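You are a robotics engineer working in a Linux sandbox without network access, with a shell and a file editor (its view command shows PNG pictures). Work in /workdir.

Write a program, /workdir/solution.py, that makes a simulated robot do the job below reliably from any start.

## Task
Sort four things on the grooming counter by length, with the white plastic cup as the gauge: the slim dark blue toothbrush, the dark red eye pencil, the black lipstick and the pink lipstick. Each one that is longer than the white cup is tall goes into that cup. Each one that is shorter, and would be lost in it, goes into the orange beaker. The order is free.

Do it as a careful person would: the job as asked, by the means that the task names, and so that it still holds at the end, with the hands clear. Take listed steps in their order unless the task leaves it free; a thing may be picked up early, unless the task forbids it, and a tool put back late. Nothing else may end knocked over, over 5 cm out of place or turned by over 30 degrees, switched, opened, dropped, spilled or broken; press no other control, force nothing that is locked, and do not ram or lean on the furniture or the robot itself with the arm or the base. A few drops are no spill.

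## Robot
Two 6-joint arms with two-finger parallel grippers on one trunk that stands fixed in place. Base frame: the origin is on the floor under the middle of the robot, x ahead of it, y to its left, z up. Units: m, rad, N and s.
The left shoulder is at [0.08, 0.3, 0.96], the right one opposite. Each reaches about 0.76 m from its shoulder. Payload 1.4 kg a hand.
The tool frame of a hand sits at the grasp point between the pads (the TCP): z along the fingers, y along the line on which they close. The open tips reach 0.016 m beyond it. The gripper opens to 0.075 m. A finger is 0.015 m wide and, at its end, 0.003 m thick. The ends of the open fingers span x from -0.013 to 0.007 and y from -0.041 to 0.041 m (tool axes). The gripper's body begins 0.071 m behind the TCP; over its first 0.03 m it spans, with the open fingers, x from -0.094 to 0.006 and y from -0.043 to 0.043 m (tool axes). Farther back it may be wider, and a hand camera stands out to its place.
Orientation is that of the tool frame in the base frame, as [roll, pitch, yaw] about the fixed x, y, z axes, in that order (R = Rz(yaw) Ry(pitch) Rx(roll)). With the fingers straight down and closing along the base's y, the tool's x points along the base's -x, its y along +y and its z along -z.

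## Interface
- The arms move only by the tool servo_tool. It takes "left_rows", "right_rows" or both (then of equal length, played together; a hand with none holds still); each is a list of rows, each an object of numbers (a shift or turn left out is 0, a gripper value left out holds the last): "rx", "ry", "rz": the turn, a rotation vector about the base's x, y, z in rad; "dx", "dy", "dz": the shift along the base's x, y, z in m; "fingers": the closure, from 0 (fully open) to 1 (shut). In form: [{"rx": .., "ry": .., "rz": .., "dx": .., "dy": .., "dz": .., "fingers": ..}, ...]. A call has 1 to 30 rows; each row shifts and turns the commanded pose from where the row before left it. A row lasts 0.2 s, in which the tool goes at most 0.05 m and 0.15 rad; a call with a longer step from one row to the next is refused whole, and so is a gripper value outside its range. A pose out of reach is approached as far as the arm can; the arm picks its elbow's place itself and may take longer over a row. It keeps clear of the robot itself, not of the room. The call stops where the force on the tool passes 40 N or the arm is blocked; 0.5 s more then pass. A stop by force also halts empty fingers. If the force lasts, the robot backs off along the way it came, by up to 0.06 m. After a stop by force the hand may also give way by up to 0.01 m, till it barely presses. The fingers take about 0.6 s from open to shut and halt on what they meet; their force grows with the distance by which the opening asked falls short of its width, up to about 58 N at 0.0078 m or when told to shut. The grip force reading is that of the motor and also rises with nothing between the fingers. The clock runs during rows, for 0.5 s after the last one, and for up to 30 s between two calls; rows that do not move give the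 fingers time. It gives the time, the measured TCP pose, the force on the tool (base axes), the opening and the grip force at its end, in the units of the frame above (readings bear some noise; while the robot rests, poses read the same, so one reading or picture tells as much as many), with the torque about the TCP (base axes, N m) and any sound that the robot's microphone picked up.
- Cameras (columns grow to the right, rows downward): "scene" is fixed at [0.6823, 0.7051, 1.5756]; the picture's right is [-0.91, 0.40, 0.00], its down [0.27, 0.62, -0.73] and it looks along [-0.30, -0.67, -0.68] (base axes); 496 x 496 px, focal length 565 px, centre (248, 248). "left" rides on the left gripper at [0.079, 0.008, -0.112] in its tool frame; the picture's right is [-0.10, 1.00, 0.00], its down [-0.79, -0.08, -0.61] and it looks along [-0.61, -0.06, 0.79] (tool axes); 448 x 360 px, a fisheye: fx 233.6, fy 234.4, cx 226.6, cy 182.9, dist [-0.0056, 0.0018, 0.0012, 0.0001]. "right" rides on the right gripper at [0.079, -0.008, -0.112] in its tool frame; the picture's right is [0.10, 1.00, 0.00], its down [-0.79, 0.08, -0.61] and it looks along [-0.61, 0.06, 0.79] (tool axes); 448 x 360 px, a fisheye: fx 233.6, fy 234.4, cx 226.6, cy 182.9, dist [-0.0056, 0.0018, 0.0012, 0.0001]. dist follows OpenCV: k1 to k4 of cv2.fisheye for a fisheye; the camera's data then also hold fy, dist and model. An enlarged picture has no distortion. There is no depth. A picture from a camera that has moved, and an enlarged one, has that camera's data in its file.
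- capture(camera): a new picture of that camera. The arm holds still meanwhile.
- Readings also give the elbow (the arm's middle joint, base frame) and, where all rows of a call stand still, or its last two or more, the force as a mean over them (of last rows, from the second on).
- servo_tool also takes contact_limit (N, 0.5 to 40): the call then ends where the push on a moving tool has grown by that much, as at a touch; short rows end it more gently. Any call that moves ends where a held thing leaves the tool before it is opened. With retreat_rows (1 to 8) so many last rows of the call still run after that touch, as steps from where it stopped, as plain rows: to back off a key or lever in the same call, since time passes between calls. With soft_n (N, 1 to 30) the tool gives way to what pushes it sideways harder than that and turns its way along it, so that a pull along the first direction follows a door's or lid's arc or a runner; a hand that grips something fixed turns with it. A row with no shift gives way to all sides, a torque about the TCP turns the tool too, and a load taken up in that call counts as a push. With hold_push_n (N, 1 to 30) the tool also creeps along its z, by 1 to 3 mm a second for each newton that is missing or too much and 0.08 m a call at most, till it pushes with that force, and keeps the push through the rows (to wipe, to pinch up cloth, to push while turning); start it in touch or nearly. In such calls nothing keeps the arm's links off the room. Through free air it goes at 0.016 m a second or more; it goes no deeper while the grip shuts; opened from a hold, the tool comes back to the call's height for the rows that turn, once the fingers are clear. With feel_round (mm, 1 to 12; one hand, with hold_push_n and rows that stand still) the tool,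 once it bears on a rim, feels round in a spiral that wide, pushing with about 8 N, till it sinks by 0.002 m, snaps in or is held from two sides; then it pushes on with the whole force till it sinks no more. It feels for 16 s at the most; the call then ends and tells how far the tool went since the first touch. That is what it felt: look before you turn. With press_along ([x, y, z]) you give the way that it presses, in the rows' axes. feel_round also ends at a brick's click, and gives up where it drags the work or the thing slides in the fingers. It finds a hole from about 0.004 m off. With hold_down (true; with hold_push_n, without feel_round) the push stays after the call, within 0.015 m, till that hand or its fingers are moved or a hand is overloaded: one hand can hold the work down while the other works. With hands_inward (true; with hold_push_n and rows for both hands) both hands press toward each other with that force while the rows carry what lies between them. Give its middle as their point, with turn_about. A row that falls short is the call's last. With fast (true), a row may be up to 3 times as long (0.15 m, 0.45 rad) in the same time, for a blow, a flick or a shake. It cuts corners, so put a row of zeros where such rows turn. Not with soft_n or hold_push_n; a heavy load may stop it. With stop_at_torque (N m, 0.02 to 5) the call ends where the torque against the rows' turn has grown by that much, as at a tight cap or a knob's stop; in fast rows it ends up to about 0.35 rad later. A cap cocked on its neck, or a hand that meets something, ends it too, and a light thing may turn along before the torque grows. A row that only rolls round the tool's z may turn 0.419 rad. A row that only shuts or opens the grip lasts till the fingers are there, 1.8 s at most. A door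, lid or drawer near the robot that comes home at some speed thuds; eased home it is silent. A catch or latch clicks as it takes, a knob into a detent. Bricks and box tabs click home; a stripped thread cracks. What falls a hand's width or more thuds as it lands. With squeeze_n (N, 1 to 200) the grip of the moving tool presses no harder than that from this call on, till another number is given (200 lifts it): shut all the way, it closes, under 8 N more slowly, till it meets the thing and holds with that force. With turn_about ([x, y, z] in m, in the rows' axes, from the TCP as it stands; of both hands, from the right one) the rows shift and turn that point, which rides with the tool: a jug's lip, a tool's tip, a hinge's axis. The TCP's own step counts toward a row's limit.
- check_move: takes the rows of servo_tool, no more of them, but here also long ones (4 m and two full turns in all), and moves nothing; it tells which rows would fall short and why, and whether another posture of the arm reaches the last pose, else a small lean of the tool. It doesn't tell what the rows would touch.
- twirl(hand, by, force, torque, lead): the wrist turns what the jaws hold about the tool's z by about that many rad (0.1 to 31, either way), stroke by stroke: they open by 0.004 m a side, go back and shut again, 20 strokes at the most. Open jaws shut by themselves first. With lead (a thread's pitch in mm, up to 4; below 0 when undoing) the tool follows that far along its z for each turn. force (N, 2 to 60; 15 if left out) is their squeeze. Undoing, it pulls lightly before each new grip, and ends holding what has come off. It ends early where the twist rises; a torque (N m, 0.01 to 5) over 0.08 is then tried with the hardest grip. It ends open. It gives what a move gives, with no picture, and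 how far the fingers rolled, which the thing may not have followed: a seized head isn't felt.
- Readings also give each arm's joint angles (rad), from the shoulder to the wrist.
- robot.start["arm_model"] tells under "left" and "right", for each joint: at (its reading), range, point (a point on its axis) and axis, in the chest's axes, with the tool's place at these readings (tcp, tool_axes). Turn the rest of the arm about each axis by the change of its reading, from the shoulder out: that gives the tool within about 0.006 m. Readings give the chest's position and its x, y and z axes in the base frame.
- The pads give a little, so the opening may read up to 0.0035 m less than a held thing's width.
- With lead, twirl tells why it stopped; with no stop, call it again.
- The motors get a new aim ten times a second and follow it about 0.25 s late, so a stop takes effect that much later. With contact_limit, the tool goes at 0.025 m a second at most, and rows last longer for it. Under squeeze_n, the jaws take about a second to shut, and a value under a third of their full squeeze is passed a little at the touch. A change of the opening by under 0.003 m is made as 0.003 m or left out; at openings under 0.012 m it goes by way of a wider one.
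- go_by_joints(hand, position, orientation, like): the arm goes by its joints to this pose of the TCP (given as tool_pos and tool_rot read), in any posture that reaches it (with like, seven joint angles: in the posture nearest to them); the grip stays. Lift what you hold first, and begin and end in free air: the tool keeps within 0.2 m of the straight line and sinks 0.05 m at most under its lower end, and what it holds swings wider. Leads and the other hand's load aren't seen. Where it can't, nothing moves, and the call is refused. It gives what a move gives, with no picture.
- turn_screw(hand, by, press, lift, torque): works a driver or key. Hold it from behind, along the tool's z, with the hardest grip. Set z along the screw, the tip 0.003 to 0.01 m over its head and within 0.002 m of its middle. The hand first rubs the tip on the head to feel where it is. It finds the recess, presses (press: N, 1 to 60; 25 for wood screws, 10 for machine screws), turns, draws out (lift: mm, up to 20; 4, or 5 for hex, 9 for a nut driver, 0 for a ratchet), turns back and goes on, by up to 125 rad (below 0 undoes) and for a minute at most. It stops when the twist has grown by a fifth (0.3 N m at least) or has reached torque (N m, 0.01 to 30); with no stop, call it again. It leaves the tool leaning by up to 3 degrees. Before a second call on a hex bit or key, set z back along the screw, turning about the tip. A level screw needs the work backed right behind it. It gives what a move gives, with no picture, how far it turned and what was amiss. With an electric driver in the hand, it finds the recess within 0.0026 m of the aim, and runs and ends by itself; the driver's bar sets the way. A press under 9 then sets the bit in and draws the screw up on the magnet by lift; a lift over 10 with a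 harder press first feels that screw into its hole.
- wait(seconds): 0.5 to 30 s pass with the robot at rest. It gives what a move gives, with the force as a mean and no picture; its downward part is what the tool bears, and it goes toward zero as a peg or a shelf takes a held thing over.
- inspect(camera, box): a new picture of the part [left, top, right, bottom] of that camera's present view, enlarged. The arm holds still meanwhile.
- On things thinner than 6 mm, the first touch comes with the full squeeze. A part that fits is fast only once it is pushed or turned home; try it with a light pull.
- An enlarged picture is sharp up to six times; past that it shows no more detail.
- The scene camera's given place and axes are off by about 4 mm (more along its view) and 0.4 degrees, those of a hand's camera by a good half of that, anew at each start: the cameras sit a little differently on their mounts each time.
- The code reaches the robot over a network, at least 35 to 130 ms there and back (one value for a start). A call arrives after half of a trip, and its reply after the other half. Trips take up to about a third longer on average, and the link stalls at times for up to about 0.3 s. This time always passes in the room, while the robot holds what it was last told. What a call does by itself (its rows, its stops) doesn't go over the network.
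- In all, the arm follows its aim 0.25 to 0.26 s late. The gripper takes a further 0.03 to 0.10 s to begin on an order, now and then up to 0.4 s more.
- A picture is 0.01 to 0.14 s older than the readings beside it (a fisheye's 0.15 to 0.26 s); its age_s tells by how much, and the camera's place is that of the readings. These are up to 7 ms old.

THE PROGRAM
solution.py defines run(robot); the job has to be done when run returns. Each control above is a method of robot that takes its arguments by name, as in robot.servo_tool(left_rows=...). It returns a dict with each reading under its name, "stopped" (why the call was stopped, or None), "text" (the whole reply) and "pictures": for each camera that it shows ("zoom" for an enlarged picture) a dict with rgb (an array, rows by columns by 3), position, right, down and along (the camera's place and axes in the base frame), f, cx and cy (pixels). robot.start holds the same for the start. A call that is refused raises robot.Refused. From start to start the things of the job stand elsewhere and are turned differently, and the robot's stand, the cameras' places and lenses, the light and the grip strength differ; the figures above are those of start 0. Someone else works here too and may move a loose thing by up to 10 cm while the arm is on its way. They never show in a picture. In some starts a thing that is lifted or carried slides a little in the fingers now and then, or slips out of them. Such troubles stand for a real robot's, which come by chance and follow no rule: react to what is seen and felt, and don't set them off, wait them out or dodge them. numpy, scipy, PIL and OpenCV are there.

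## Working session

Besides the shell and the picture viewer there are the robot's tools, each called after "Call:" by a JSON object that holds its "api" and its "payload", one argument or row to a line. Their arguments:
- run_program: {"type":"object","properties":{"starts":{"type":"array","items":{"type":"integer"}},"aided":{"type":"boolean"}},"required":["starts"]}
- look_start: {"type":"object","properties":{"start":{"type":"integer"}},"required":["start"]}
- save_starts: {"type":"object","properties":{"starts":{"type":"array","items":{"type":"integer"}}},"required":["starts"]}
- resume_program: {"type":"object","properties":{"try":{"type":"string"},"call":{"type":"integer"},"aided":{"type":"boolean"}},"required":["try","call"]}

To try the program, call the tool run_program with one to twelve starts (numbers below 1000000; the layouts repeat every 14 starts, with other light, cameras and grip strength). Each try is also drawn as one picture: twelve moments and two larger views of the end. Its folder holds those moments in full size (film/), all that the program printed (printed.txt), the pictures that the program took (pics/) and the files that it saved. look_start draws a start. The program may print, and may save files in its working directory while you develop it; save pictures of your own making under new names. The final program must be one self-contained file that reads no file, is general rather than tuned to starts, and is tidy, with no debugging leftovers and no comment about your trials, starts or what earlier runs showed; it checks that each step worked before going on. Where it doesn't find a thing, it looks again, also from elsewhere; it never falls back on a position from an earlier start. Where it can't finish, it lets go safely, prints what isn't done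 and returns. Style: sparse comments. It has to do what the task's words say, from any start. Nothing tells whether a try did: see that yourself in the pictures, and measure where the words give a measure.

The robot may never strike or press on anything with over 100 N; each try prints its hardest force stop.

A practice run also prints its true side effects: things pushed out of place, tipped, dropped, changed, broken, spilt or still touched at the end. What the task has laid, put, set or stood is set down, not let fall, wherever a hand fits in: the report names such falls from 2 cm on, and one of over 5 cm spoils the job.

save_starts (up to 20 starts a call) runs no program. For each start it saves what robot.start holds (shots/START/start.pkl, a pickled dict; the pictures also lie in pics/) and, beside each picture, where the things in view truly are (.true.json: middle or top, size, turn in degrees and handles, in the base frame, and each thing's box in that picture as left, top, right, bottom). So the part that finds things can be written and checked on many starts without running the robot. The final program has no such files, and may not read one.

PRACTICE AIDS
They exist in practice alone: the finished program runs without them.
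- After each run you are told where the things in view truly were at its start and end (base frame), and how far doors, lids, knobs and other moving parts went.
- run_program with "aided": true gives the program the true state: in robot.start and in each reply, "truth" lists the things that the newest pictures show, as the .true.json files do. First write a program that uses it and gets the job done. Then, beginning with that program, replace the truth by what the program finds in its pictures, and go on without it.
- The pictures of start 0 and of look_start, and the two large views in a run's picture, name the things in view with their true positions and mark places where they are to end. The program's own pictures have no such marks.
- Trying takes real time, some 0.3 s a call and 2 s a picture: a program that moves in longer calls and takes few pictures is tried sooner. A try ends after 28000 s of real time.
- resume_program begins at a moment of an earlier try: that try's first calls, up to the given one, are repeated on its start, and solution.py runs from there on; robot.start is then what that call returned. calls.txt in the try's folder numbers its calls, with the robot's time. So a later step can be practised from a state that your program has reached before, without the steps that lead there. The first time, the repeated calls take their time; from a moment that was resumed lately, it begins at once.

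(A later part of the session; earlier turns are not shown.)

```bash
cd /workdir; cat src/p4.py; cat dev/hook.py; cat dev/ld.py
```

```text
# ---------------------------------------------------------------- planning

def tight(gap, wanted):
    """The cost of a gap narrower than wanted; it grows steeply near a touch."""
    return 2 * ramp(gap, wanted, 0) ** 2 + 3000 * np.maximum(0.0015 - gap, 0)


def stand_off(R):
    return 0.05 * Z - 0.035 * R[..., 2]


class Planner:
    """Costs and searches for one arm and one thing. A cost under GOOD is easy, one over LIMIT is not to be tried."""
    GOOD, LIMIT = 5.0, 14.0
    # Foot in the vessel (x, y), drop, lean, heading, roll; foot over the rim (x, y), more lean there.
    INSERT = np.array([[-0.024, -0.024, 0.002, -0.4, -1.1, -0.8, -0.02, -0.02, -0.3],
                       [0.024, 0.024, 0.045, 0.8, 1.1, 0.8, 0.02, 0.02, 0.7]])

    def __init__(self, world, arm, thing=None):
        self.world, self.arm, self.thing, self.rng = world, arm, thing, world.rng
        self.other = next(a for a in world.arms if a is not arm)

    def bearing(self, point):
        offset = point - root(self.arm.side)
        return np.arctan2(offset[..., 1], offset[..., 0])

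    def strain(self, p, R):
        """The cost of joints near their ends, and of an arm so stretched that it follows poorly."""
        q = self.arm.joints_for(p, R)
        margin = np.minimum(q - JOINT_LOW, JOINT_HIGH - q)
        return (1.5 * ramp(margin, 0.3, 0) ** 2 + 150 * np.maximum(0.05 - margin, 0)).sum(-1) + 4 * ramp(q[..., 2], 0.85, 0.45) ** 2

    def crowding(self, centres, radii, wanted, skip, solid=False):
        """The cost of balls coming near the things and the clutter; the last but one axis runs over the balls."""
        low = centres[..., 2] - radii - TOP
        ground = self.world.ground(centres)
        cost = np.minimum(tight(np.where(ground > 0, low - ground, 1).min(-1), wanted), 5)
        near = low.reshape(-1, low.shape[-1]).min(0) < 0.22
        centres, radii = centres[..., near, :], np.broadcast_to(radii, near.shape)[near]
        for thing in self.world.things:
            if thing.known and thing not in skip and near.any():
                gap = (distance_to(thing, centres, solid) - radii).min(-1)
                cost = cost + (np.minimum(tight(gap, wanted / 2), 6) if thing.place and not solid else tight(gap, wanted))
        return cost

    def posture(self, p, R, width, wanted=0.012, skip=None, solid=False):
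        centres = arm_balls(self.arm.side, inverse(self.arm.side, p, R), width)
        floor = (centres[..., 2] - RADII - TOP)[..., BEHIND_TIPS].min(-1)
        apart = (norm(centres[..., -20:, None, :] - self.other.balls()[-28::3]) - col(RADII[-20:])).min((-1, -2)) - 0.06
        return (self.strain(p, R) + tight(floor, wanted) + tight(apart, 0.04)
                + self.crowding(centres, RADII, wanted, [self.thing] if skip is None else skip, solid))

    def stick(self, foot, axis):
        """Centres of the balls that fill the thing."""
        r = self.thing.radius
        return foot[..., None, :] + axis[..., None, :] * col(np.linspace(r, self.thing.length - r, 12))

    def reversed(self, foot, axis):
        return foot + axis * self.thing.length, -axis

    def grasp_bounds(self, axis, anywhere=False):
        """Angle of the fingers to the thing's lower end, turn about the thing, place along it, opening."""
        thing = self.thing
        along = (0.3 * thing.length, min(0.8 * thing.length, thing.grip[1])) if anywhere else thing.grip
        angles = ([1.05, -0.45], [2.35, 0.45]) if abs(unit(axis)[2]) < 0.3 else ([0.5, -1.4], [1.6, 1.4])
        return np.c_[angles, along, 2 * thing.radius + np.array([0.014, 0.026])]

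    def grasp(self, foot, axis, params):
        """The tool's pose for a grasp, raised so that the fingertips end on the counter at the lowest."""
        angle, spin, along = params[..., 0], params[..., 1], params[..., 2]
        a, spot = unit(axis), foot + col(along) * axis
        toward = np.where(np.abs(a[..., 2:]) < 0.3, -Z, level(self.bearing(spot)))
        toward = apply(about(a, spin), unit(toward - col(dot(toward, a)) * a))
        z = col(np.sin(angle)) * toward - col(np.cos(angle)) * a
        x = -col(np.sin(angle)) * a - col(np.cos(angle)) * toward
        R = np.stack([x, np.cross(z, x), z], -1)
        p = spot - R @ [-0.001, 0, 0.003]
        tips = p[..., 2] + (R[..., 2, ::2] @ FINGER_TIP.T).min(-1) - np.abs(R[..., 2, 1]) * (self.thing.radius + 0.002)
        sunk = np.maximum(TOP + (0 if self.thing.slim else 0.002) - tips, 0)
        return p - toward * col(sunk / np.maximum(-toward[..., 2], 0.5)), R

    def grasp_cost(self, foot, axis, params):
        p, R = self.grasp(foot, axis, params)
        away = col([0, 0.3, 0.6, 1])[:, None] * stand_off(R)
        cost = self.posture(p + away, R, params[:, 3]).max(0)
        skip = [self.thing] + [self.thing.place] * isinstance(self.thing.place, Thing)
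        cost += self.crowding(self.stick(foot + away[1:], axis), self.thing.radius, 0.006, skip).max(0)
        lying = np.abs(unit(axis)[..., 2]) < 0.3
        awkward = (params[:, 1] / 0.17) ** 2 + 1.5 * (params[:, 0] - 1.55) ** 2
        # A finger beyond the counter's edge has to be the higher one, or it catches there.
        overhangs = ramp(self.world.inset(p) - np.abs(R[:, 0, 1]) * params[:, 3] / 2, 0.012, 0.004)
        awkward += 6 * overhangs * ramp(R[:, 0, 1] * R[:, 2, 1] + 0.05 * R[:, 0, 1] ** 2, 0, 0.1)
        return cost + np.where(lying, awkward, 0.3 * params[:, 1] ** 2) + ramp(params[:, 3] - 2 * self.thing.radius, 0.026, 0.014)

    def insertion(self, vessel, foot, axis, params, shares):
        """Tool poses from over the rim (share 0) to the bottom (1); foot and axis are in the tool frame."""
        shares = col(shares)
        bottom = params[:, :2] @ [X, Y] + col(0.006 + params[:, 2]) * Z
        top = params[:, 6:8] @ [X, Y] + (vessel.size + 0.022) * Z
        pitch = np.arctan2(-axis[..., 0], -axis[..., 2]) - params[:, 3] - (1 - shares) * params[:, 8]
        R = facing(self.bearing(vessel.foot) + params[:, 4] + 0 * pitch, pitch, params[:, 5])
        return vessel.foot + top + col(shares) * (bottom - top) - apply(R, foot), R

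    def insertion_cost(self, vessel, foot, axis, params):
        thing = self.thing
        p, R = self.insertion(vessel, foot, axis, params, [0, 0.3, 0.6, 0.8, 1])
        stick = self.stick(p + apply(R, foot), apply(R, axis))
        cost = self.crowding(stick, thing.radius, 0.009, [thing]).max(0)
        p, R = np.concatenate([p, p[-1:] + 0.5 * stand_off(R[-1:])]), np.concatenate([R, R[-1:]])
        widths = 2 * thing.radius + col([0, 0, 0, 0, 0.012, 0.012])
        cost += self.posture(p, R, widths, 0.01).max(0)
        upright = apply(R[-1], unit(axis))[:, 2]
        rest = 0.8 if thing.length > vessel.length else 1.0
        fall = params[:, 2] + np.maximum(upright - rest, 0) * thing.length / 2
        cost += fall / 0.01 + (fall / 0.015) ** 2 + 0.3 * norm(params[:, 3:6] - [0.2, 0, 0]) ** 2
        if rest == 1:
            to_come = any(t.place is not vessel and t.size < vessel.size and t is not thing for t in self.world.items)
            far_side = params[:, :2] @ level(self.bearing(vessel.foot))[:2]
            cost += 15 * (1 - upright) + to_come * 2 * ramp(far_side, 0.018, 0)
        return cost

    def in_hand(self, foot, axis, grasp):
        p, R = self.grasp(foot, axis, grasp)
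        return apply(flip(R), foot - p), apply(flip(R), axis)

    def best_insertion(self, vessel, foot, axis, seed=None):
        spread = 0.15 if seed is None else 0.05
        return minimise(lambda params: self.insertion_cost(vessel, foot, axis, params), *self.INSERT, self.rng,
                        seed, 150, 8, spread)

    def best_direct(self, vessel, foot, axis):
        """The best grasp that leads straight to an insertion: both sets of parameters in a row, and their cost."""
        def cost(params):
            return (self.grasp_cost(foot, axis, params[:, :4])
                    + self.insertion_cost(vessel, *self.in_hand(foot, axis, params[:, :4]), params[:, 4:]))

        bounds = self.grasp_bounds(axis)
        grasp, value = minimise(lambda params: self.grasp_cost(foot, axis, params), *bounds, self.rng, None, 80, 3)
        if value > self.LIMIT:
            return np.r_[grasp, self.INSERT.mean(0)], value + self.LIMIT
        seeds = self.rng.uniform(*np.c_[bounds, self.INSERT], (600, 13))
        seeds[:, 4:] = self.INSERT.mean(0) + (seeds[:, 4:] - self.INSERT.mean(0)) * self.rng.random((600, 1))
        seeds[::2, 1:4] = grasp[1:]
        return minimise(cost, *np.c_[bounds, self.INSERT], self.rng, seeds, 200, 9)

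    def moved(self, foot, axis, params):
        """The thing's pose with its middle carried to x, y and turned about the vertical."""
        axis, middle = apply(about(Z, params[:, 2]), axis), foot + axis * self.thing.length / 2
        return params[:, :2] @ [X, Y] + middle[2] * Z - axis * self.thing.length / 2, axis

    def spot_cost(self, foot, axis):
        """How poor a place is to leave the thing: crowded, or where it might roll off the counter."""
        stick = self.stick(foot, axis)
        inset = self.world.inset(stick)
        rolls_off = ramp(inset.mean(-1) / (np.abs(axis[..., 1]) + 0.1), 0.07, 0.02)
        return (self.crowding(stick, self.thing.radius, 0.025, [self.thing]) + tight(inset[..., 3:9].min(-1) - 0.005, 0.02)
                + 1.5 * rolls_off)

    def laying(self, middle, R):
        """The tool's position at which the held thing, or else a fingertip, meets the counter under its middle."""
        thing = self.thing
        foot, axis = (R @ part for part in self.world.in_hand)
        girth = thing.radius * norm(unit(axis)[..., :2])
        low = np.minimum(foot[..., 2] + np.minimum(axis[..., 2], 0) * thing.length - girth,
                         (R[..., 2, ::2] @ FINGER_TIP.T).min(-1))
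        return (middle - foot - axis * thing.length / 2) * [1, 1, 0] + col(TOP - low) * Z

    def best_laying(self, middle, R, standing):
        """The tool's pose, near this wish, that sets the held thing down flat or standing; and its cost."""
        def pose(params):
            axes = about(Z, params[:, 2]) @ R @ about(Y, params[:, 3]) @ about(Z, params[:, 4])
            return self.laying(middle + params[:, :2] @ [X, Y], axes), axes

        def cost(params):
            p, axes = pose(params)
            foot, axis = p + axes @ self.world.in_hand[0], axes @ self.world.in_hand[1]
            askew = norm(unit(axis)[:, :2]) if standing else np.abs(unit(axis)[:, 2])
            way_out = p + col([0, 0.5, 1])[:, None] * stand_off(axes)
            return (self.posture(way_out, axes, 2 * self.thing.radius + 0.012).max(0) + self.spot_cost(foot, axis) + 15 * askew
                    + 60 * norm(params[:, :2]) + 6 * np.abs(params[:, 2]) + norm(params[:, 3:]))

        span = np.array([0.15, 0.15, 1.0, 0.9, 0.4])
        seeds = span * self.rng.uniform(-1, 1, (300, 5)) * col(np.linspace(0, 1, 300) ** 2)
        params, value = minimise(cost, -span, span, self.rng, seeds, 100, 7, 0.06)
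        return *(part[0] for part in pose(params[None])), value

    def best_relay(self, foot, axis, taker, angle, swapped):
        """The best way to lay the thing where the taker gets it at that angle: grasp, place, taker's grasp; cost."""
        thing = self.thing

        def cost(params):
            there = self.moved(foot, axis, params[:, 4:7])
            carried = norm(params[:, 4:6] - (foot + axis * thing.length / 2)[:2]) + 0.1 * np.abs(params[:, 6])
            value = self.grasp_cost(foot, axis, params[:, :4]) + self.grasp_cost(*there, params[:, :4])
            value += taker.grasp_cost(*(self.reversed(*there) if swapped else there), params[:, 7:])
            value += self.spot_cost(*there) + 3 * carried
            return value + 4 * (params[:, 7] - angle) ** 2 + 10 * np.abs(params[:, 2] - 0.45 * thing.length)

        bounds = np.c_[self.grasp_bounds(axis, True), [[0.42, -0.4, -np.pi], [0.65, 0.4, np.pi]], taker.grasp_bounds(axis)]
        grasp, value = minimise(lambda params: self.grasp_cost(foot, axis, params), *bounds[:, :4], self.rng, None, 80, 3)
        seeds = self.rng.uniform(*bounds, (1200, 11))
        seeds[:, [1, 8]] *= 0.3
        seeds[::2, :4] = grasp
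        return (seeds[0], value + self.LIMIT) if value > self.LIMIT else minimise(cost, *bounds, self.rng, seeds, 200, 9)

    def route(self, p, R, width):
        """Poses that lead to this one clear of everything: up from here, across, and down; and their cost."""
        side, world = self.arm.side, self.world
        held = self.thing if self.thing and self.thing.place is self.arm else None
        here, axes = self.arm.tool()
        ends = [(here + 0.012 * Z * bool(held), axes), (p, R)]
        first, last = (inverse(side, *end) for end in ends)
        steps = np.r_[np.arange(5) / 5, 1 + np.arange(20) / 10, 3 + np.arange(5) / 4]
        blend = resample(np.eye(5), np.arange(5), steps)

        def raised(end, up, back, tilt):
            outward = level(self.bearing(end[0]))
            return inverse(side, end[0] + col(up) * Z - col(back) * outward, about(np.cross(outward, Z), tilt) @ end[1])

        def poses(params):
            start, finish = raised(ends[0], *params.T[:3]), raised(ends[1], *params.T[3:6])
            middle = (start + finish) / 2 + params[:, 6:] @ np.eye(6)[:4]
            knots = np.stack([first + 0 * middle, start, middle, finish, last + 0 * middle])
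            return forward(side, np.einsum("sk,knj->snj", blend, knots))[:2]

        def costs(params):
            """How tight the way is, and how long and risky: a carried thing is best kept low and over the counter."""
            tool, axes = poses(params)
            each = self.posture(tool, axes, width, 0.03, [held], True)
            travel = norm(np.diff(tool, axis=0)) + 0.1 * norm(axes[1:, ..., 2] - axes[:-1, ..., 2])
            if held:
                stick = self.stick(tool + axes @ world.in_hand[0], axes @ world.in_hand[1])
                height = stick[..., 2].min(-1) - held.radius - TOP
                each += self.crowding(stick, held.radius, 0.03, [held], True) + tight(height, 0.025)
                risk = 20 * ramp(world.inset(stick.mean(-2)) - 0.25 * height, 0.05, -0.04) + 15 * height
            else:
                risk = 8 * ramp(tool[..., 2] - TOP, 0.14, 0.04)
            unavoidable = np.maximum(each[0] * col(ramp(steps, 1, 0)), each[-1] * col(ramp(steps, 3, 4)))
            each = np.maximum(each - unavoidable, 0)
            return each.mean(0) + 0.7 * each.max(0), (travel * (1 + risk[1:])).sum(0)

        low = np.array([0, -0.08, -0.1, 0, -0.06, -0.1, -0.3, -0.5, -0.5, -0.5])
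        high = np.array([0.18, 0.15, 0.6, 0.18, 0.15, 0.6, 0.3, 0.5, 0.5, 0.5])
        seeds = self.rng.uniform(low, high, (90, 10)) * np.r_[0.7, 0.5, 0.5, 0.7, 0.5, 0.5, [0.1] * 4]
        params = minimise(lambda params: sum(costs(params)), low, high, self.rng, seeds, 40, 7, 0.14)[0][None]
        return [part[:, 0] for part in poses(params)], costs(params)[0][0]


@dataclass
class Plan:
    """A grasp of the thing (by its other end if swapped), then an insertion or else a new place on the counter."""
    planner: Planner
    swapped: bool
    params: np.ndarray
    cost: float
    direct: bool

    def pose(self):
        thing = self.planner.thing
        return self.planner.reversed(thing.foot, thing.axis) if self.swapped else (thing.foot, thing.axis)


def choose_plan(world, thing, vessel, may_relay):
    """The cheapest plan; a thing with a head or a point goes in with that upward unless there is no other way."""
    planners = [Planner(world, arm, thing) for arm in world.arms]
    lying = thing.lies
    ends = [(False, (thing.foot, thing.axis))] + [(True, planners[0].reversed(thing.foot, thing.axis))] * lying
    plans = [Plan(planner, swapped, *planner.best_direct(vessel, *pose), True)
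             for planner in planners for swapped, pose in ends if not (swapped and thing.slim and may_relay)]
    best = min(plans, key=lambda plan: plan.cost)
    if best.cost < Planner.GOOD + 2 or not (lying and may_relay):
        return best
    takers = []
    for planner in planners:
        for angle in (1.25, 1.55):
            axis = -np.sin(angle) * X - np.cos(angle) * Z
            foot = 0.012 * Z - thing.grip[1] * axis
            takers.append((planner.best_insertion(vessel, foot, axis)[1] + 1.5 * (angle - 1.55) ** 2, planner, angle))
    extra, taker, angle = min(takers, key=lambda entry: entry[0])
    relays = [Plan(planner, swapped, *planner.best_relay(*pose, taker, angle, swapped), False)
              for planner in planners for swapped, pose in ends]
    relay = min(relays, key=lambda plan: plan.cost)
    return relay if relay.cost + extra + 1 < best.cost or best.cost > Planner.LIMIT else best


# DEV HOOK
import pickle, time, traceback
np.set_printoptions(precision=1, suppress=True, linewidth=200)
_run = run
_S = {'n': 0, 'log': [], 'clock': 0}
def _say(*a): print('[%d %.0fs]' % (len(_S['log']), _S['clock']), *a, file=_S['f'], flush=True)
def _desc(t):
    if not t.known: return t.name[:3] + ' ?'
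    a = unit(t.axis)
    return '%s%s%s@%s el%.0f az%.0f x%.2f' % (t.name[:3], '' if t.seen else '!' if t.gone else '?', '' if t.place is None else '<' + t.place.name[:3] + '>', np.round(t.middle * 1e3).astype(int), np.degrees(np.arcsin(a[2])), np.degrees(np.arctan2(a[1], a[0])), norm(t.axis))
def _draw(v, w):
    z = 1
    im = v.rgb[:, :, ::-1].copy()
    for t in w.things:
        if not t.known: continue
        for part in t.parts:
            P = outline(part, t.foot, t.axis, v.eye, 8, 8 if t.wall else 2)[0]; U = v.project(P)
            for p, ok in zip(U, v.visible(P, U, t)):
                if abs(p).max() < 2000: cv2.circle(im, tuple(int(round(x)) for x in p), 1, ((0, 255, 0) if t.seen else (0, 0, 255)) if ok else (255, 200, 0), -1)
    for a in w.arms:
        p, R = a.tool()
        for side in (1, -1):
            for x, z_ in FINGER_TIP:
                u = v.project(p + R @ [x, side * a.width / 2, z_])
                if abs(u).max() < 2000: cv2.circle(im, tuple(int(round(x)) for x in u), 1, (0, 255, 255), -1)
    return cv2.copyMakeBorder(im, 0, 496 - im.shape[0], 0, 0, 0)
def _wrap(cls, name, after):
    f = getattr(cls, name) if cls else globals()[name]
    def g(*a, **k):
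        t = time.process_time(); r = f(*a, **k); after(r, time.process_time() - t, *a, **k); return r
    setattr(cls, name, g) if cls else globals().__setitem__(name, g)
def _looked(views, dt, job, arms, focus=None, wide=()):
    w = job.world; now = {t: (t.middle, t.seen, t.place) for t in w.things}; old = _S.get('old', {})
    ch = [t for t in w.things if t not in old or norm(now[t][0] - old[t][0]) > .003 or now[t][2] is not old[t][2] or t in wide or (not t.seen and t.place is None)]
    _S['old'] = now; _S['n'] += 1
    txt = ''
    for t in w.items:
        if isinstance(t.place, Arm):
            f, a = w.in_hand; u = unit(a); txt = ' inhand a=%.0f s=%.0f y=%.1f w=%.1f' % (np.degrees(np.arctan2(-u[0], -u[2])), -f @ u * 1e3, (f - (f @ u) * u)[1] * 1e3, t.place.width * 1e3)
    _say('look%d %.1fs' % (_S['n'], dt), '; '.join(_desc(t) + ' sc%.2f' % w.score(views, t, t.foot, t.axis, t.place) for t in ch) + txt)
    cv2.imwrite('look%02d.jpg' % _S['n'], np.hstack([_draw(v, w) for v in views]))
def _planned(pl, dt, world, thing, *a):
    P = pl.params; s = f"{pl.planner.arm.name} {'D' if pl.direct else 'R'}{'s' if pl.swapped else ''} c={pl.cost:.1f} a={np.degrees(P[0]):.0f} spin={np.degrees(P[1]):.0f} s={P[2]*1e3:.0f} "
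    _say('PLAN %.1fs' % dt, thing.name, s + (f"drop={P[6]*1e3:.0f} lean={np.degrees(P[7]):.0f}" if pl.direct else f"to={P[4:6]*1e3} turn={np.degrees(P[6]):.0f}"))
def _glided(r, dt, arm, p, R, *a, **k):
    p = np.reshape(p, (-1, 3))[-1]; _say('  glide', arm.name[0], np.round(p * 1e3).astype(int), 'err', (arm.tool()[0] - p) * 1e3, '' if r else 'STOPPED ' + str(_S['last'].get('stopped')), 'F', _S['last'].get(arm.name + '_wrist_force'))
_wrap(Job, 'look', _looked); _wrap(None, 'choose_plan', _planned); _wrap(Arm, 'glide', _glided)
_wrap(View, '__init__', lambda r, dt, v, pic, *a: setattr(v, 'rgb', pic['rgb']))
_wrap(Arm, 'shut', lambda r, dt, a: _say('  shut w=%.1f f=%s' % (a.width * 1e3, _S['last'].get(a.name + '_grip_force')), np.round(a.tool()[0] * 1e3, 1)))
_wrap(Planner, 'route', lambda r, dt, *a: r[1] > 3 and _say('  route cost %.1f' % r[1]))
_wrap(Planner, 'best_insertion', lambda r, dt, pl, *a: pl.thing.place is pl.arm and _say('  insertion c=%.1f drop=%.0f lean=%.0f foot=%s' % (r[1], r[0][2] * 1e3, np.degrees(r[0][3]), r[0][:2] * 1e3)))
_wrap(Planner, 'best_laying', lambda r, dt, *a: _say('  laying c=%.1f' % r[2], r[0] * 1e3))
for _n in ('pick', 'insert', 'set_down', 'lower', 'look_from_elsewhere'): _wrap(Job, _n, lambda r, dt, *a, _n=_n: _say(_n.upper(), r))
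_wrap(World, 'map_counter', lambda r, dt, w, v: (_say('edge', w.edge * 1e3), cv2.imwrite('clutter.png', cv2.resize((w.clutter * 1000).astype(np.uint8), None, fx=4, fy=4, interpolation=0))))
def _dump(w):
    nm = lambda o: None if o is None else o.name
    return dict(x=w.belief.x.copy(), P=w.belief.P.copy(), things=[(t.known, t.seen, nm(t.place), getattr(t, 'fell_at', None)) for t in w.things], in_hand=w.in_hand,
                arms=[(a.p, a.R, a.q, a.width, a.way) for a in w.arms], edge=w.edge, clutter=w.clutter, tone={nm(k): v for k, v in w.counter_tone.items()})
_look = Job.look
def _looking(job, arms, focus=None, wide=()):
    b, i = _dump(job.world), len(_S['log']); r = _look(job, arms, focus, wide)
    _S.setdefault('states', []).append(dict(before=b, after=_dump(job.world), calls=(i, len(_S['log'])), wide=[t.name for t in wide])); return r
Job.look = _looking
class _Robot:
    def __init__(s, r): s.r = r; s.start = r.start; s.Refused = r.Refused
    def __getattr__(s, name):
        def f(**k):
            rep = getattr(s.r, name)(**k); _S['log'].append((name, k, {a: b for a, b in rep.items() if a != 'text'}))
            if 'clock' in rep: _S['clock'] = rep['clock']; _S['last'] = rep
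            if rep.get('stopped') or rep.get('heard') or any('of reach' in a for a in rep): _say('REPLY', str(rep['stopped'])[:70], rep.get('heard'), [b for a, b in rep.items() if 'of reach' in a])
            return rep
        return f
def run(robot):
    _S['f'] = open('trace.txt', 'w')
    try: _run(_Robot(robot))
    except Exception: print(traceback.format_exc()[-900:]); _say(traceback.format_exc())
    pickle.dump((robot.start, _S['log']), open('log.pkl', 'wb'))
    pickle.dump(_S.get('states'), open('states.pkl', 'wb'))
    print('calls', len(_S['log']), 'clock', _S['clock'], 'cpu %.0f' % time.process_time())
import sys,pickle,glob,time
exec(''.join(open(f).read() for f in sorted(glob.glob('/workdir/src/p[1-9].py'))))
np.set_printoptions(precision=2,suppress=True,linewidth=200)
class Run:
    def __init__(s,name):
        s.start,s.log=pickle.load(open('/workdir/runs/'+name+'/log.pkl','rb'));s.S=pickle.load(open('/workdir/runs/'+name+'/states.pkl','rb'))
        s.w=World(s);v=s.at(1,'after');s.w.edge,s.w.clutter=s.S[1]['before']['edge'],s.S[1]['before']['clutter']
        for x in v:x.shade()
        s.w.survey,s.w.origin=v,{t:t.middle for t in s.w.things}
    def at(s,n,when='before'):
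        w=s.w;d=s.S[n-1][when];by={o.name:o for o in w.things+w.arms};by[None]=None
        w.belief.x[:]=d['x'];w.belief.P=d['P'].copy();w.in_hand=d['in_hand'];w.counter_tone={by[k]:v for k,v in d['tone'].items()}
        for t,(k,se,pl,f) in zip(w.things,d['things']): t.known,t.seen,t.place,t.fell_at=k,se,by[pl],f
        for a,v in zip(w.arms,d['arms']): a.p,a.R,a.q,a.width,a.way=v
        s.wide=[by[k] for k in s.S[n-1]['wide']];views=[]
        for name,k,rep in s.log[slice(*s.S[n-1]['calls'])]:
            for cam,pic in rep.get('pictures',{}).items():
                views.append(View(pic,w,by.get(cam)));views[-1].rgb=pic['rgb']
        return views
def desc(t):
    if not t.known: return t.name[:3]+' ?'
    a=unit(t.axis)
    return '%s%s%s@%s el%.0f az%.0f'%(t.name[:3],'' if t.seen else '?','' if t.place is None else '<'+t.place.name[:3]+'>',np.round(t.middle*1e3).astype(int),np.degrees(np.arcsin(a[2])),np.degrees(np.arctan2(a[1],a[0])))
```

```bash
cd /workdir/runs; grep -v glide 008_start1/trace.txt | cut -c1-260; ls 008_start1 008_start1/film | head -80
```

```text
[7 11s] look1 4.7s whi@[608 125 899] el90 az59 x1.03 sc0.54; ora@[572 -37 890] el90 az8 x1.00 sc0.87; pin@[476  47 886] el90 az-45 x1.01 sc0.86; bla@[ 547 -143  886] el90 az113 x1.00 sc0.77; eye@[457 -76 854] el0 az90 x1.02 sc0.75; too@[523 271 855] el0 az-164
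[7 11s] edge [452.1  -4.8]
[7 11s] PLAN 2.0s pink lipstick right D c=0.9 a=55 spin=4 s=63 drop=2 lean=-2
[11 23s] look2 0.7s 
[16 28s] look3 0.8s 
[18 34s]   shut w=20.1 f=19.3 [473.5  44.5 913.5]
[18 34s] PICK True
[18 34s]   insertion c=0.9 drop=2 lean=-2 foot=[14.5  6.5]
[23 39s] look4 1.0s pin<rig>@[555 -40 988] el89 az89 x1.00 sc0.90 inhand a=54 s=64 y=0.4 w=20.1
[23 39s]   insertion c=0.8 drop=2 lean=-2 foot=[14.1  7.5]
[27 44s] look5 0.7s pin<rig>@[566 -42 960] el90 az88 x1.00 sc0.87 inhand a=55 s=63 y=0.5 w=20.1
[31 48s] look6 0.7s pin<rig>@[585 -33 918] el88 az30 x1.00 sc0.42 inhand a=57 s=38 y=-0.6 w=20.1
[31 48s] LOWER True
[33 53s] INSERT True
[39 59s] look7 1.8s pin<ora>@[574 -21 894] el62 az-45 x1.01 sc0.84
[39 59s] PLAN 1.8s black lipstick right D c=3.0 a=50 spin=0 s=58 drop=15 lean=9
[43 68s] look8 0.5s 
[48 73s] look9 0.6s 
[50 78s]   shut w=19.8 f=19.0 [ 544.3 -145.4  909.5]
[50 78s] PICK True
[50 78s]   insertion c=2.8 drop=11 lean=8 foot=[-16.7  -7.5]
[55 83s] look10 0.9s bla<rig>@[ 561  -38 1009] el83 az-14 x1.00 sc0.66 inhand a=62 s=36 y=-2.2 w=19.8
[55 83s]   insertion c=22.4 drop=9 lean=2 foot=[-17.1 -12.1]
[55 83s]   insertion c=11.3 drop=36 lean=12 foot=[-15.9  -5.2]
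[60 89s] look11 0.9s bla<rig>@[572 -41 988] el89 az-2 x1.00 sc0.75 inhand a=66 s=35 y=-1.2 w=19.8
[60 89s]   insertion c=12.1 drop=38 lean=15 foot=[-18.6  -3.2]
[60 89s]   insertion c=12.4 drop=39 lean=13 foot=[-14.5  -9.6]
[66 98s] look12 0.8s bla<rig>@[576 -36 987] el84 az-105 x1.00 sc0.68 inhand a=67 s=32 y=-1.0 w=19.8
[72 109s] look13 0.7s bla<rig>@[553 -40 937] el80 az-5 x1.00 sc0.37 inhand a=67 s=19 y=-2.1 w=19.8
[73 115s] LOWER False
[77 115s] look14 1.2s ora@[567 -37 891] el90 az168 x1.02 sc0.75; pin?<ora>@[568 -20 895] el62 az-45 x1.01 sc0.11; bla<rig>@[572 -43 983] el87 az-96 x1.01 sc0.65 inhand a=66 s=35 y=-1.5 w=19.8
[77 115s]   insertion c=12.0 drop=37 lean=16 foot=[-19.5  -3.3]
[77 115s]   insertion c=12.3 drop=38 lean=14 foot=[-17.2  -3.3]
[81 119s] look15 0.7s bla<rig>@[ 557  -44 1030] el84 az-172 x1.01 sc0.74 inhand a=56 s=-23 y=-0.7 w=19.8
[85 123s] look16 0.9s bla<rig>@[558 -42 998] el87 az-33 x1.01 sc0.59 inhand a=52 s=-32 y=0.3 w=19.8
[86 128s] LOWER False
[90 128s] look17 1.2s bla<rig>@[ 557  -46 1057] el83 az-167 x1.01 sc0.66 inhand a=58 s=-36 y=-0.1 w=19.8
[90 128s]   insertion c=44.6 drop=36 lean=16 foot=[-17.9  -3.5]
[90 128s]   insertion c=36.2 drop=31 lean=13 foot=[-24.    2.4]
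[90 128s] INSERT False
[90 128s]   laying c=2.9 [ 526.3 -149.   865.8]
[96 137s] look18 1.3s ora@[ 540 -129  891] el90 az-56 x1.02 sc0.49; pin?<ora>@[ 540 -113  895] el62 az-45 x1.01 sc0.00; bla<rig>@[ 529 -148  983] el86 az-150 x1.01 sc0.64 inhand a=54 s=-29 y=-0.8 w=19.8
[96 137s]   laying c=5.9 [ 498.3 -205.1  865.9]
[102 146s] look19 1.4s ora@[ 494 -207  891] el90 az-154 x1.02 sc0.75; pin?<ora>@[ 488 -187  895] el62 az-45 x1.01 sc0.00; bla<rig>@[ 508 -205  988] el88 az-126 x1.02 sc0.77 inhand a=56 s=-36 y=-2.4 w=19.8
[102 146s]   laying c=5.5 [ 493.3 -103.4  865.9]
[108 157s] look20 1.1s ora@[ 502 -103  891] el90 az-131 x1.02 sc0.68; pin?<ora>@[494 -84 895] el62 az-45 x1.01 sc0.00; bla<rig>@[ 499 -106  991] el84 az-163 x1.02 sc0.69 inhand a=52 s=-36 y=-4.2 w=19.8
[108 157s]   laying c=4.0 [ 528.1 -188.2  865.9]
[114 166s] look21 1.2s ora@[ 540 -174  891] el90 az-83 x1.02 sc0.56; pin?<ora>@[ 529 -155  895] el62 az-45 x1.01 sc0.20; bla<rig>@[ 533 -188  995] el85 az173 x1.02 sc0.67 inhand a=54 s=-40 y=-5.3 w=18.5
[114 166s]   laying c=5.5 [491.6 -90.8 865.9]
[120 177s] look22 1.2s ora@[510 -82 891] el90 az-91 x1.02 sc0.58; pin?<ora>@[499 -64 894] el62 az-45 x1.01 sc0.00; bla<rig>@[498 -95 990] el84 az-117 x1.02 sc0.47 inhand a=55 s=-35 y=-1.4 w=18.5
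[120 177s] SET_DOWN False
[128 189s] look23 1.8s bla!@[498 -95 990] el84 az-117 x1.02 sc0.04
[132 197s] look24 1.3s bla@[ 478 -707  860] el0 az81 x1.02 sc0.55
[133 205s] LOOK_FROM_ELSEWHERE None
[133 205s] PLAN 10.1s black lipstick right D c=12.1 a=60 spin=1 s=63 drop=8 lean=5
[138 225s] look25 0.8s bla!@[ 478 -707  860] el0 az81 x1.02 sc0.00
[138 225s] PICK False
[146 239s] look26 1.7s bla!@[ 479 -707  860] el0 az81 x1.02 sc0.00
[151 251s] look27 1.4s bla@[ 445 -300  860] el0 az-89 x1.03 sc0.34
[153 263s] LOOK_FROM_ELSEWHERE None
[153 263s] PLAN 9.6s black lipstick right Rs c=5.0 a=117 spin=3 s=22 to=[499.   38.1] turn=-58
[157 279s] look28 0.7s 
[157 279s] PICK False
[164 291s] look29 1.7s bla?@[ 445 -301  860] el0 az-90 x1.03 sc0.21
[169 301s] look30 1.5s bla@[ 743 -609  860] el0 az-125 x1.03 sc0.54
[170 310s] LOOK_FROM_ELSEWHERE None
[170 310s] PLAN 8.5s eye pencil right Rs c=5.2 a=65 spin=-4 s=103 to=[507.4  31.4] turn=-114
[175 327s] look31 0.8s bla?@[ 744 -609  860] el0 az-125 x1.03 sc0.00
[180 334s] look32 0.9s bla?@[ 744 -610  860] el0 az-125 x1.03 sc0.00
[183 342s]   shut w=7.3 f=38.2 [ 459.  -114.4  868.3]
[183 342s] PICK True
[183 342s]   laying c=0.1 [468.   45.1 867.8]
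[190 364s] look33 1.2s bla?@[ 744 -609  860] el0 az-125 x1.03 sc0.00; eye<rig>@[499  26 895] el1 az-27 x1.05 sc0.90 inhand a=-114 s=26 y=0.5 w=7.3
[190 364s]   laying c=0.2 [469.1  48.1 868.4]
[194 374s] SET_DOWN True
[201 386s] look34 2.4s bla@[ 747 -613  860] el0 az-124 x1.03 sc0.39; eye@[510  28 855] el0 az-25 x1.05 sc0.82
[201 386s] PLAN 3.3s eye pencil left D c=4.7 a=120 spin=1 s=103 drop=15 lean=30
[205 398s] look35 0.7s 
[210 402s] look36 0.8s 
[213 410s]   shut w=6.9 f=41.9 [542.    7.7 868.3]
[213 410s] PICK True
[213 410s]   insertion c=3.6 drop=13 lean=31 foot=[-22.7   0.5]
[218 418s] look37 1.6s eye<lef>@[ 652  119 1023] el52 az-7 x1.05 sc0.77 inhand a=120 s=108 y=-0.4 w=6.9
[218 418s]   insertion c=3.1 drop=11 lean=31 foot=[-22.4   2.7]
[222 423s] look38 1.1s bla?@[ 748 -614  860] el0 az-124 x1.03 sc0.00; eye<lef>@[640 121 993] el54 az-10 x1.05 sc0.76 inhand a=121 s=108 y=-0.0 w=6.9
[226 428s] look39 0.9s bla?@[ 747 -614  860] el0 az-124 x1.03 sc0.00; eye<lef>@[625 127 930] el60 az-12 x1.06 sc0.27 inhand a=118 s=104 y=0.8 w=6.9
[226 428s] LOWER True
[228 432s] INSERT True
[234 439s] look40 2.7s eye<whi>@[622 130 915] el58 az-31 x1.06 sc0.58
[234 439s] PLAN 5.4s toothbrush left Rs c=6.4 a=106 spin=2 s=90 to=[482.4 106.9] turn=-113
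[238 452s] look41 0.8s bla?@[ 747 -614  860] el0 az-124 x1.03 sc0.00
[243 458s] look42 0.7s bla?@[ 747 -615  860] el0 az-124 x1.03 sc0.00
[246 466s]   shut w=8.9 f=29.3 [518.6 271.9 867.5]
[246 466s] PICK True
[246 466s]   laying c=1.4 [478.9 111.5 867.3]
[251 478s] look43 1.4s bla?@[ 747 -615  860] el0 az-124 x1.03 sc0.00; too<lef>@[480 111 902] el2 az83 x1.02 sc0.83 inhand a=-72 s=102 y=1.3 w=8.9
[251 478s]   laying c=1.4 [482.1 114.6 867.4]
[255 488s] SET_DOWN True
[261 496s] look44 2.2s too@[484 108 863] el0 az82 x1.02 sc0.62
[261 496s] PLAN 3.1s toothbrush left D c=2.7 a=83 spin=-3 s=122 drop=2 lean=20
[266 510s] look45 0.7s bla?@[ 748 -615  860] el0 az-124 x1.03 sc0.00
[271 516s] look46 0.7s bla?@[ 748 -615  860] el0 az-124 x1.03 sc0.00
[274 524s]   shut w=9.2 f=28.5 [484.1 137.2 868.3]
[274 524s] PICK True
[274 524s]   insertion c=2.4 drop=2 lean=22 foot=[-17.3   0.5]
[280 536s] look47 1.1s too<lef>@[ 645  105 1060] el71 az-26 x1.02 sc0.45 inhand a=85 s=121 y=0.8 w=9.2
[280 536s]   insertion c=2.2 drop=2 lean=23 foot=[-18.1   0.4]
[285 541s] look48 1.2s too<lef>@[ 638  104 1059] el76 az-22 x1.02 sc0.52 inhand a=84 s=121 y=-0.3 w=9.2
[285 541s]   insertion c=2.2 drop=2 lean=23 foot=[-18.    0.2]
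[289 546s] look49 1.1s too<lef>@[ 636  107 1027] el73 az-18 x1.02 sc0.51 inhand a=83 s=121 y=0.1 w=9.2
[293 551s] look50 1.2s too<lef>@[626 114 945] el70 az-19 x1.02 sc0.52 inhand a=81 s=121 y=0.7 w=9.2
[293 551s] LOWER True
[295 556s] INSERT True
[301 562s] look51 2.6s too<whi>@[633 119 937] el59 az-38 x1.02 sc0.66
[301 562s] PLAN 3.3s black lipstick right Rs c=235.8 a=126 spin=-26 s=47 to=[ 442.5 -396.5] turn=131
[301 562s] PLAN 3.2s black lipstick right Rs c=235.8 a=125 spin=-26 s=47 to=[568.3 131.9] turn=48
008_start1:
calls.txt
clutter.png
film
film.png
log.pkl
look01.jpg
look02.jpg
look03.jpg
look04.jpg
look05.jpg
look06.jpg
look07.jpg
look08.jpg
look09.jpg
look10.jpg
look11.jpg
look12.jpg
look13.jpg
look14.jpg
look15.jpg
look16.jpg
look17.jpg
look18.jpg
look19.jpg
look20.jpg
look21.jpg
look22.jpg
look23.jpg
look24.jpg
look25.jpg
look26.jpg
look27.jpg
look28.jpg
look29.jpg
look30.jpg
look31.jpg
look32.jpg
look33.jpg
look34.jpg
look35.jpg
look36.jpg
look37.jpg
look38.jpg
look39.jpg
look40.jpg
look41.jpg
look42.jpg
look43.jpg
look44.jpg
look45.jpg
look46.jpg
look47.jpg
look48.jpg
look49.jpg
look50.jpg
look51.jpg
pics
printed.txt
solution.py
states.pkl
trace.txt

008_start1/film:
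00_0s.png
01_58s.png
02_89s.png
03_137s.png
04_222s.png
05_279s.png
06_356s.png
07_398s.png
08_452s.png
09_536s.png
10_546s.png
11_562s.png
```

```bash
cd /workdir; cat dev/stack.py; python dev/stack.py runs/008_start1/look09.jpg runs/008_start1/look10.jpg runs/008_start1/look13.jpg
```

```text
import cv2,numpy as np,sys
a=[cv2.imread(f) for f in sys.argv[1:]]
w=max(x.shape[1] for x in a)
cv2.imwrite('/tmp/a.jpg',np.vstack([cv2.copyMakeBorder(x,0,0,0,w-x.shape[1],0) for x in a]))
```

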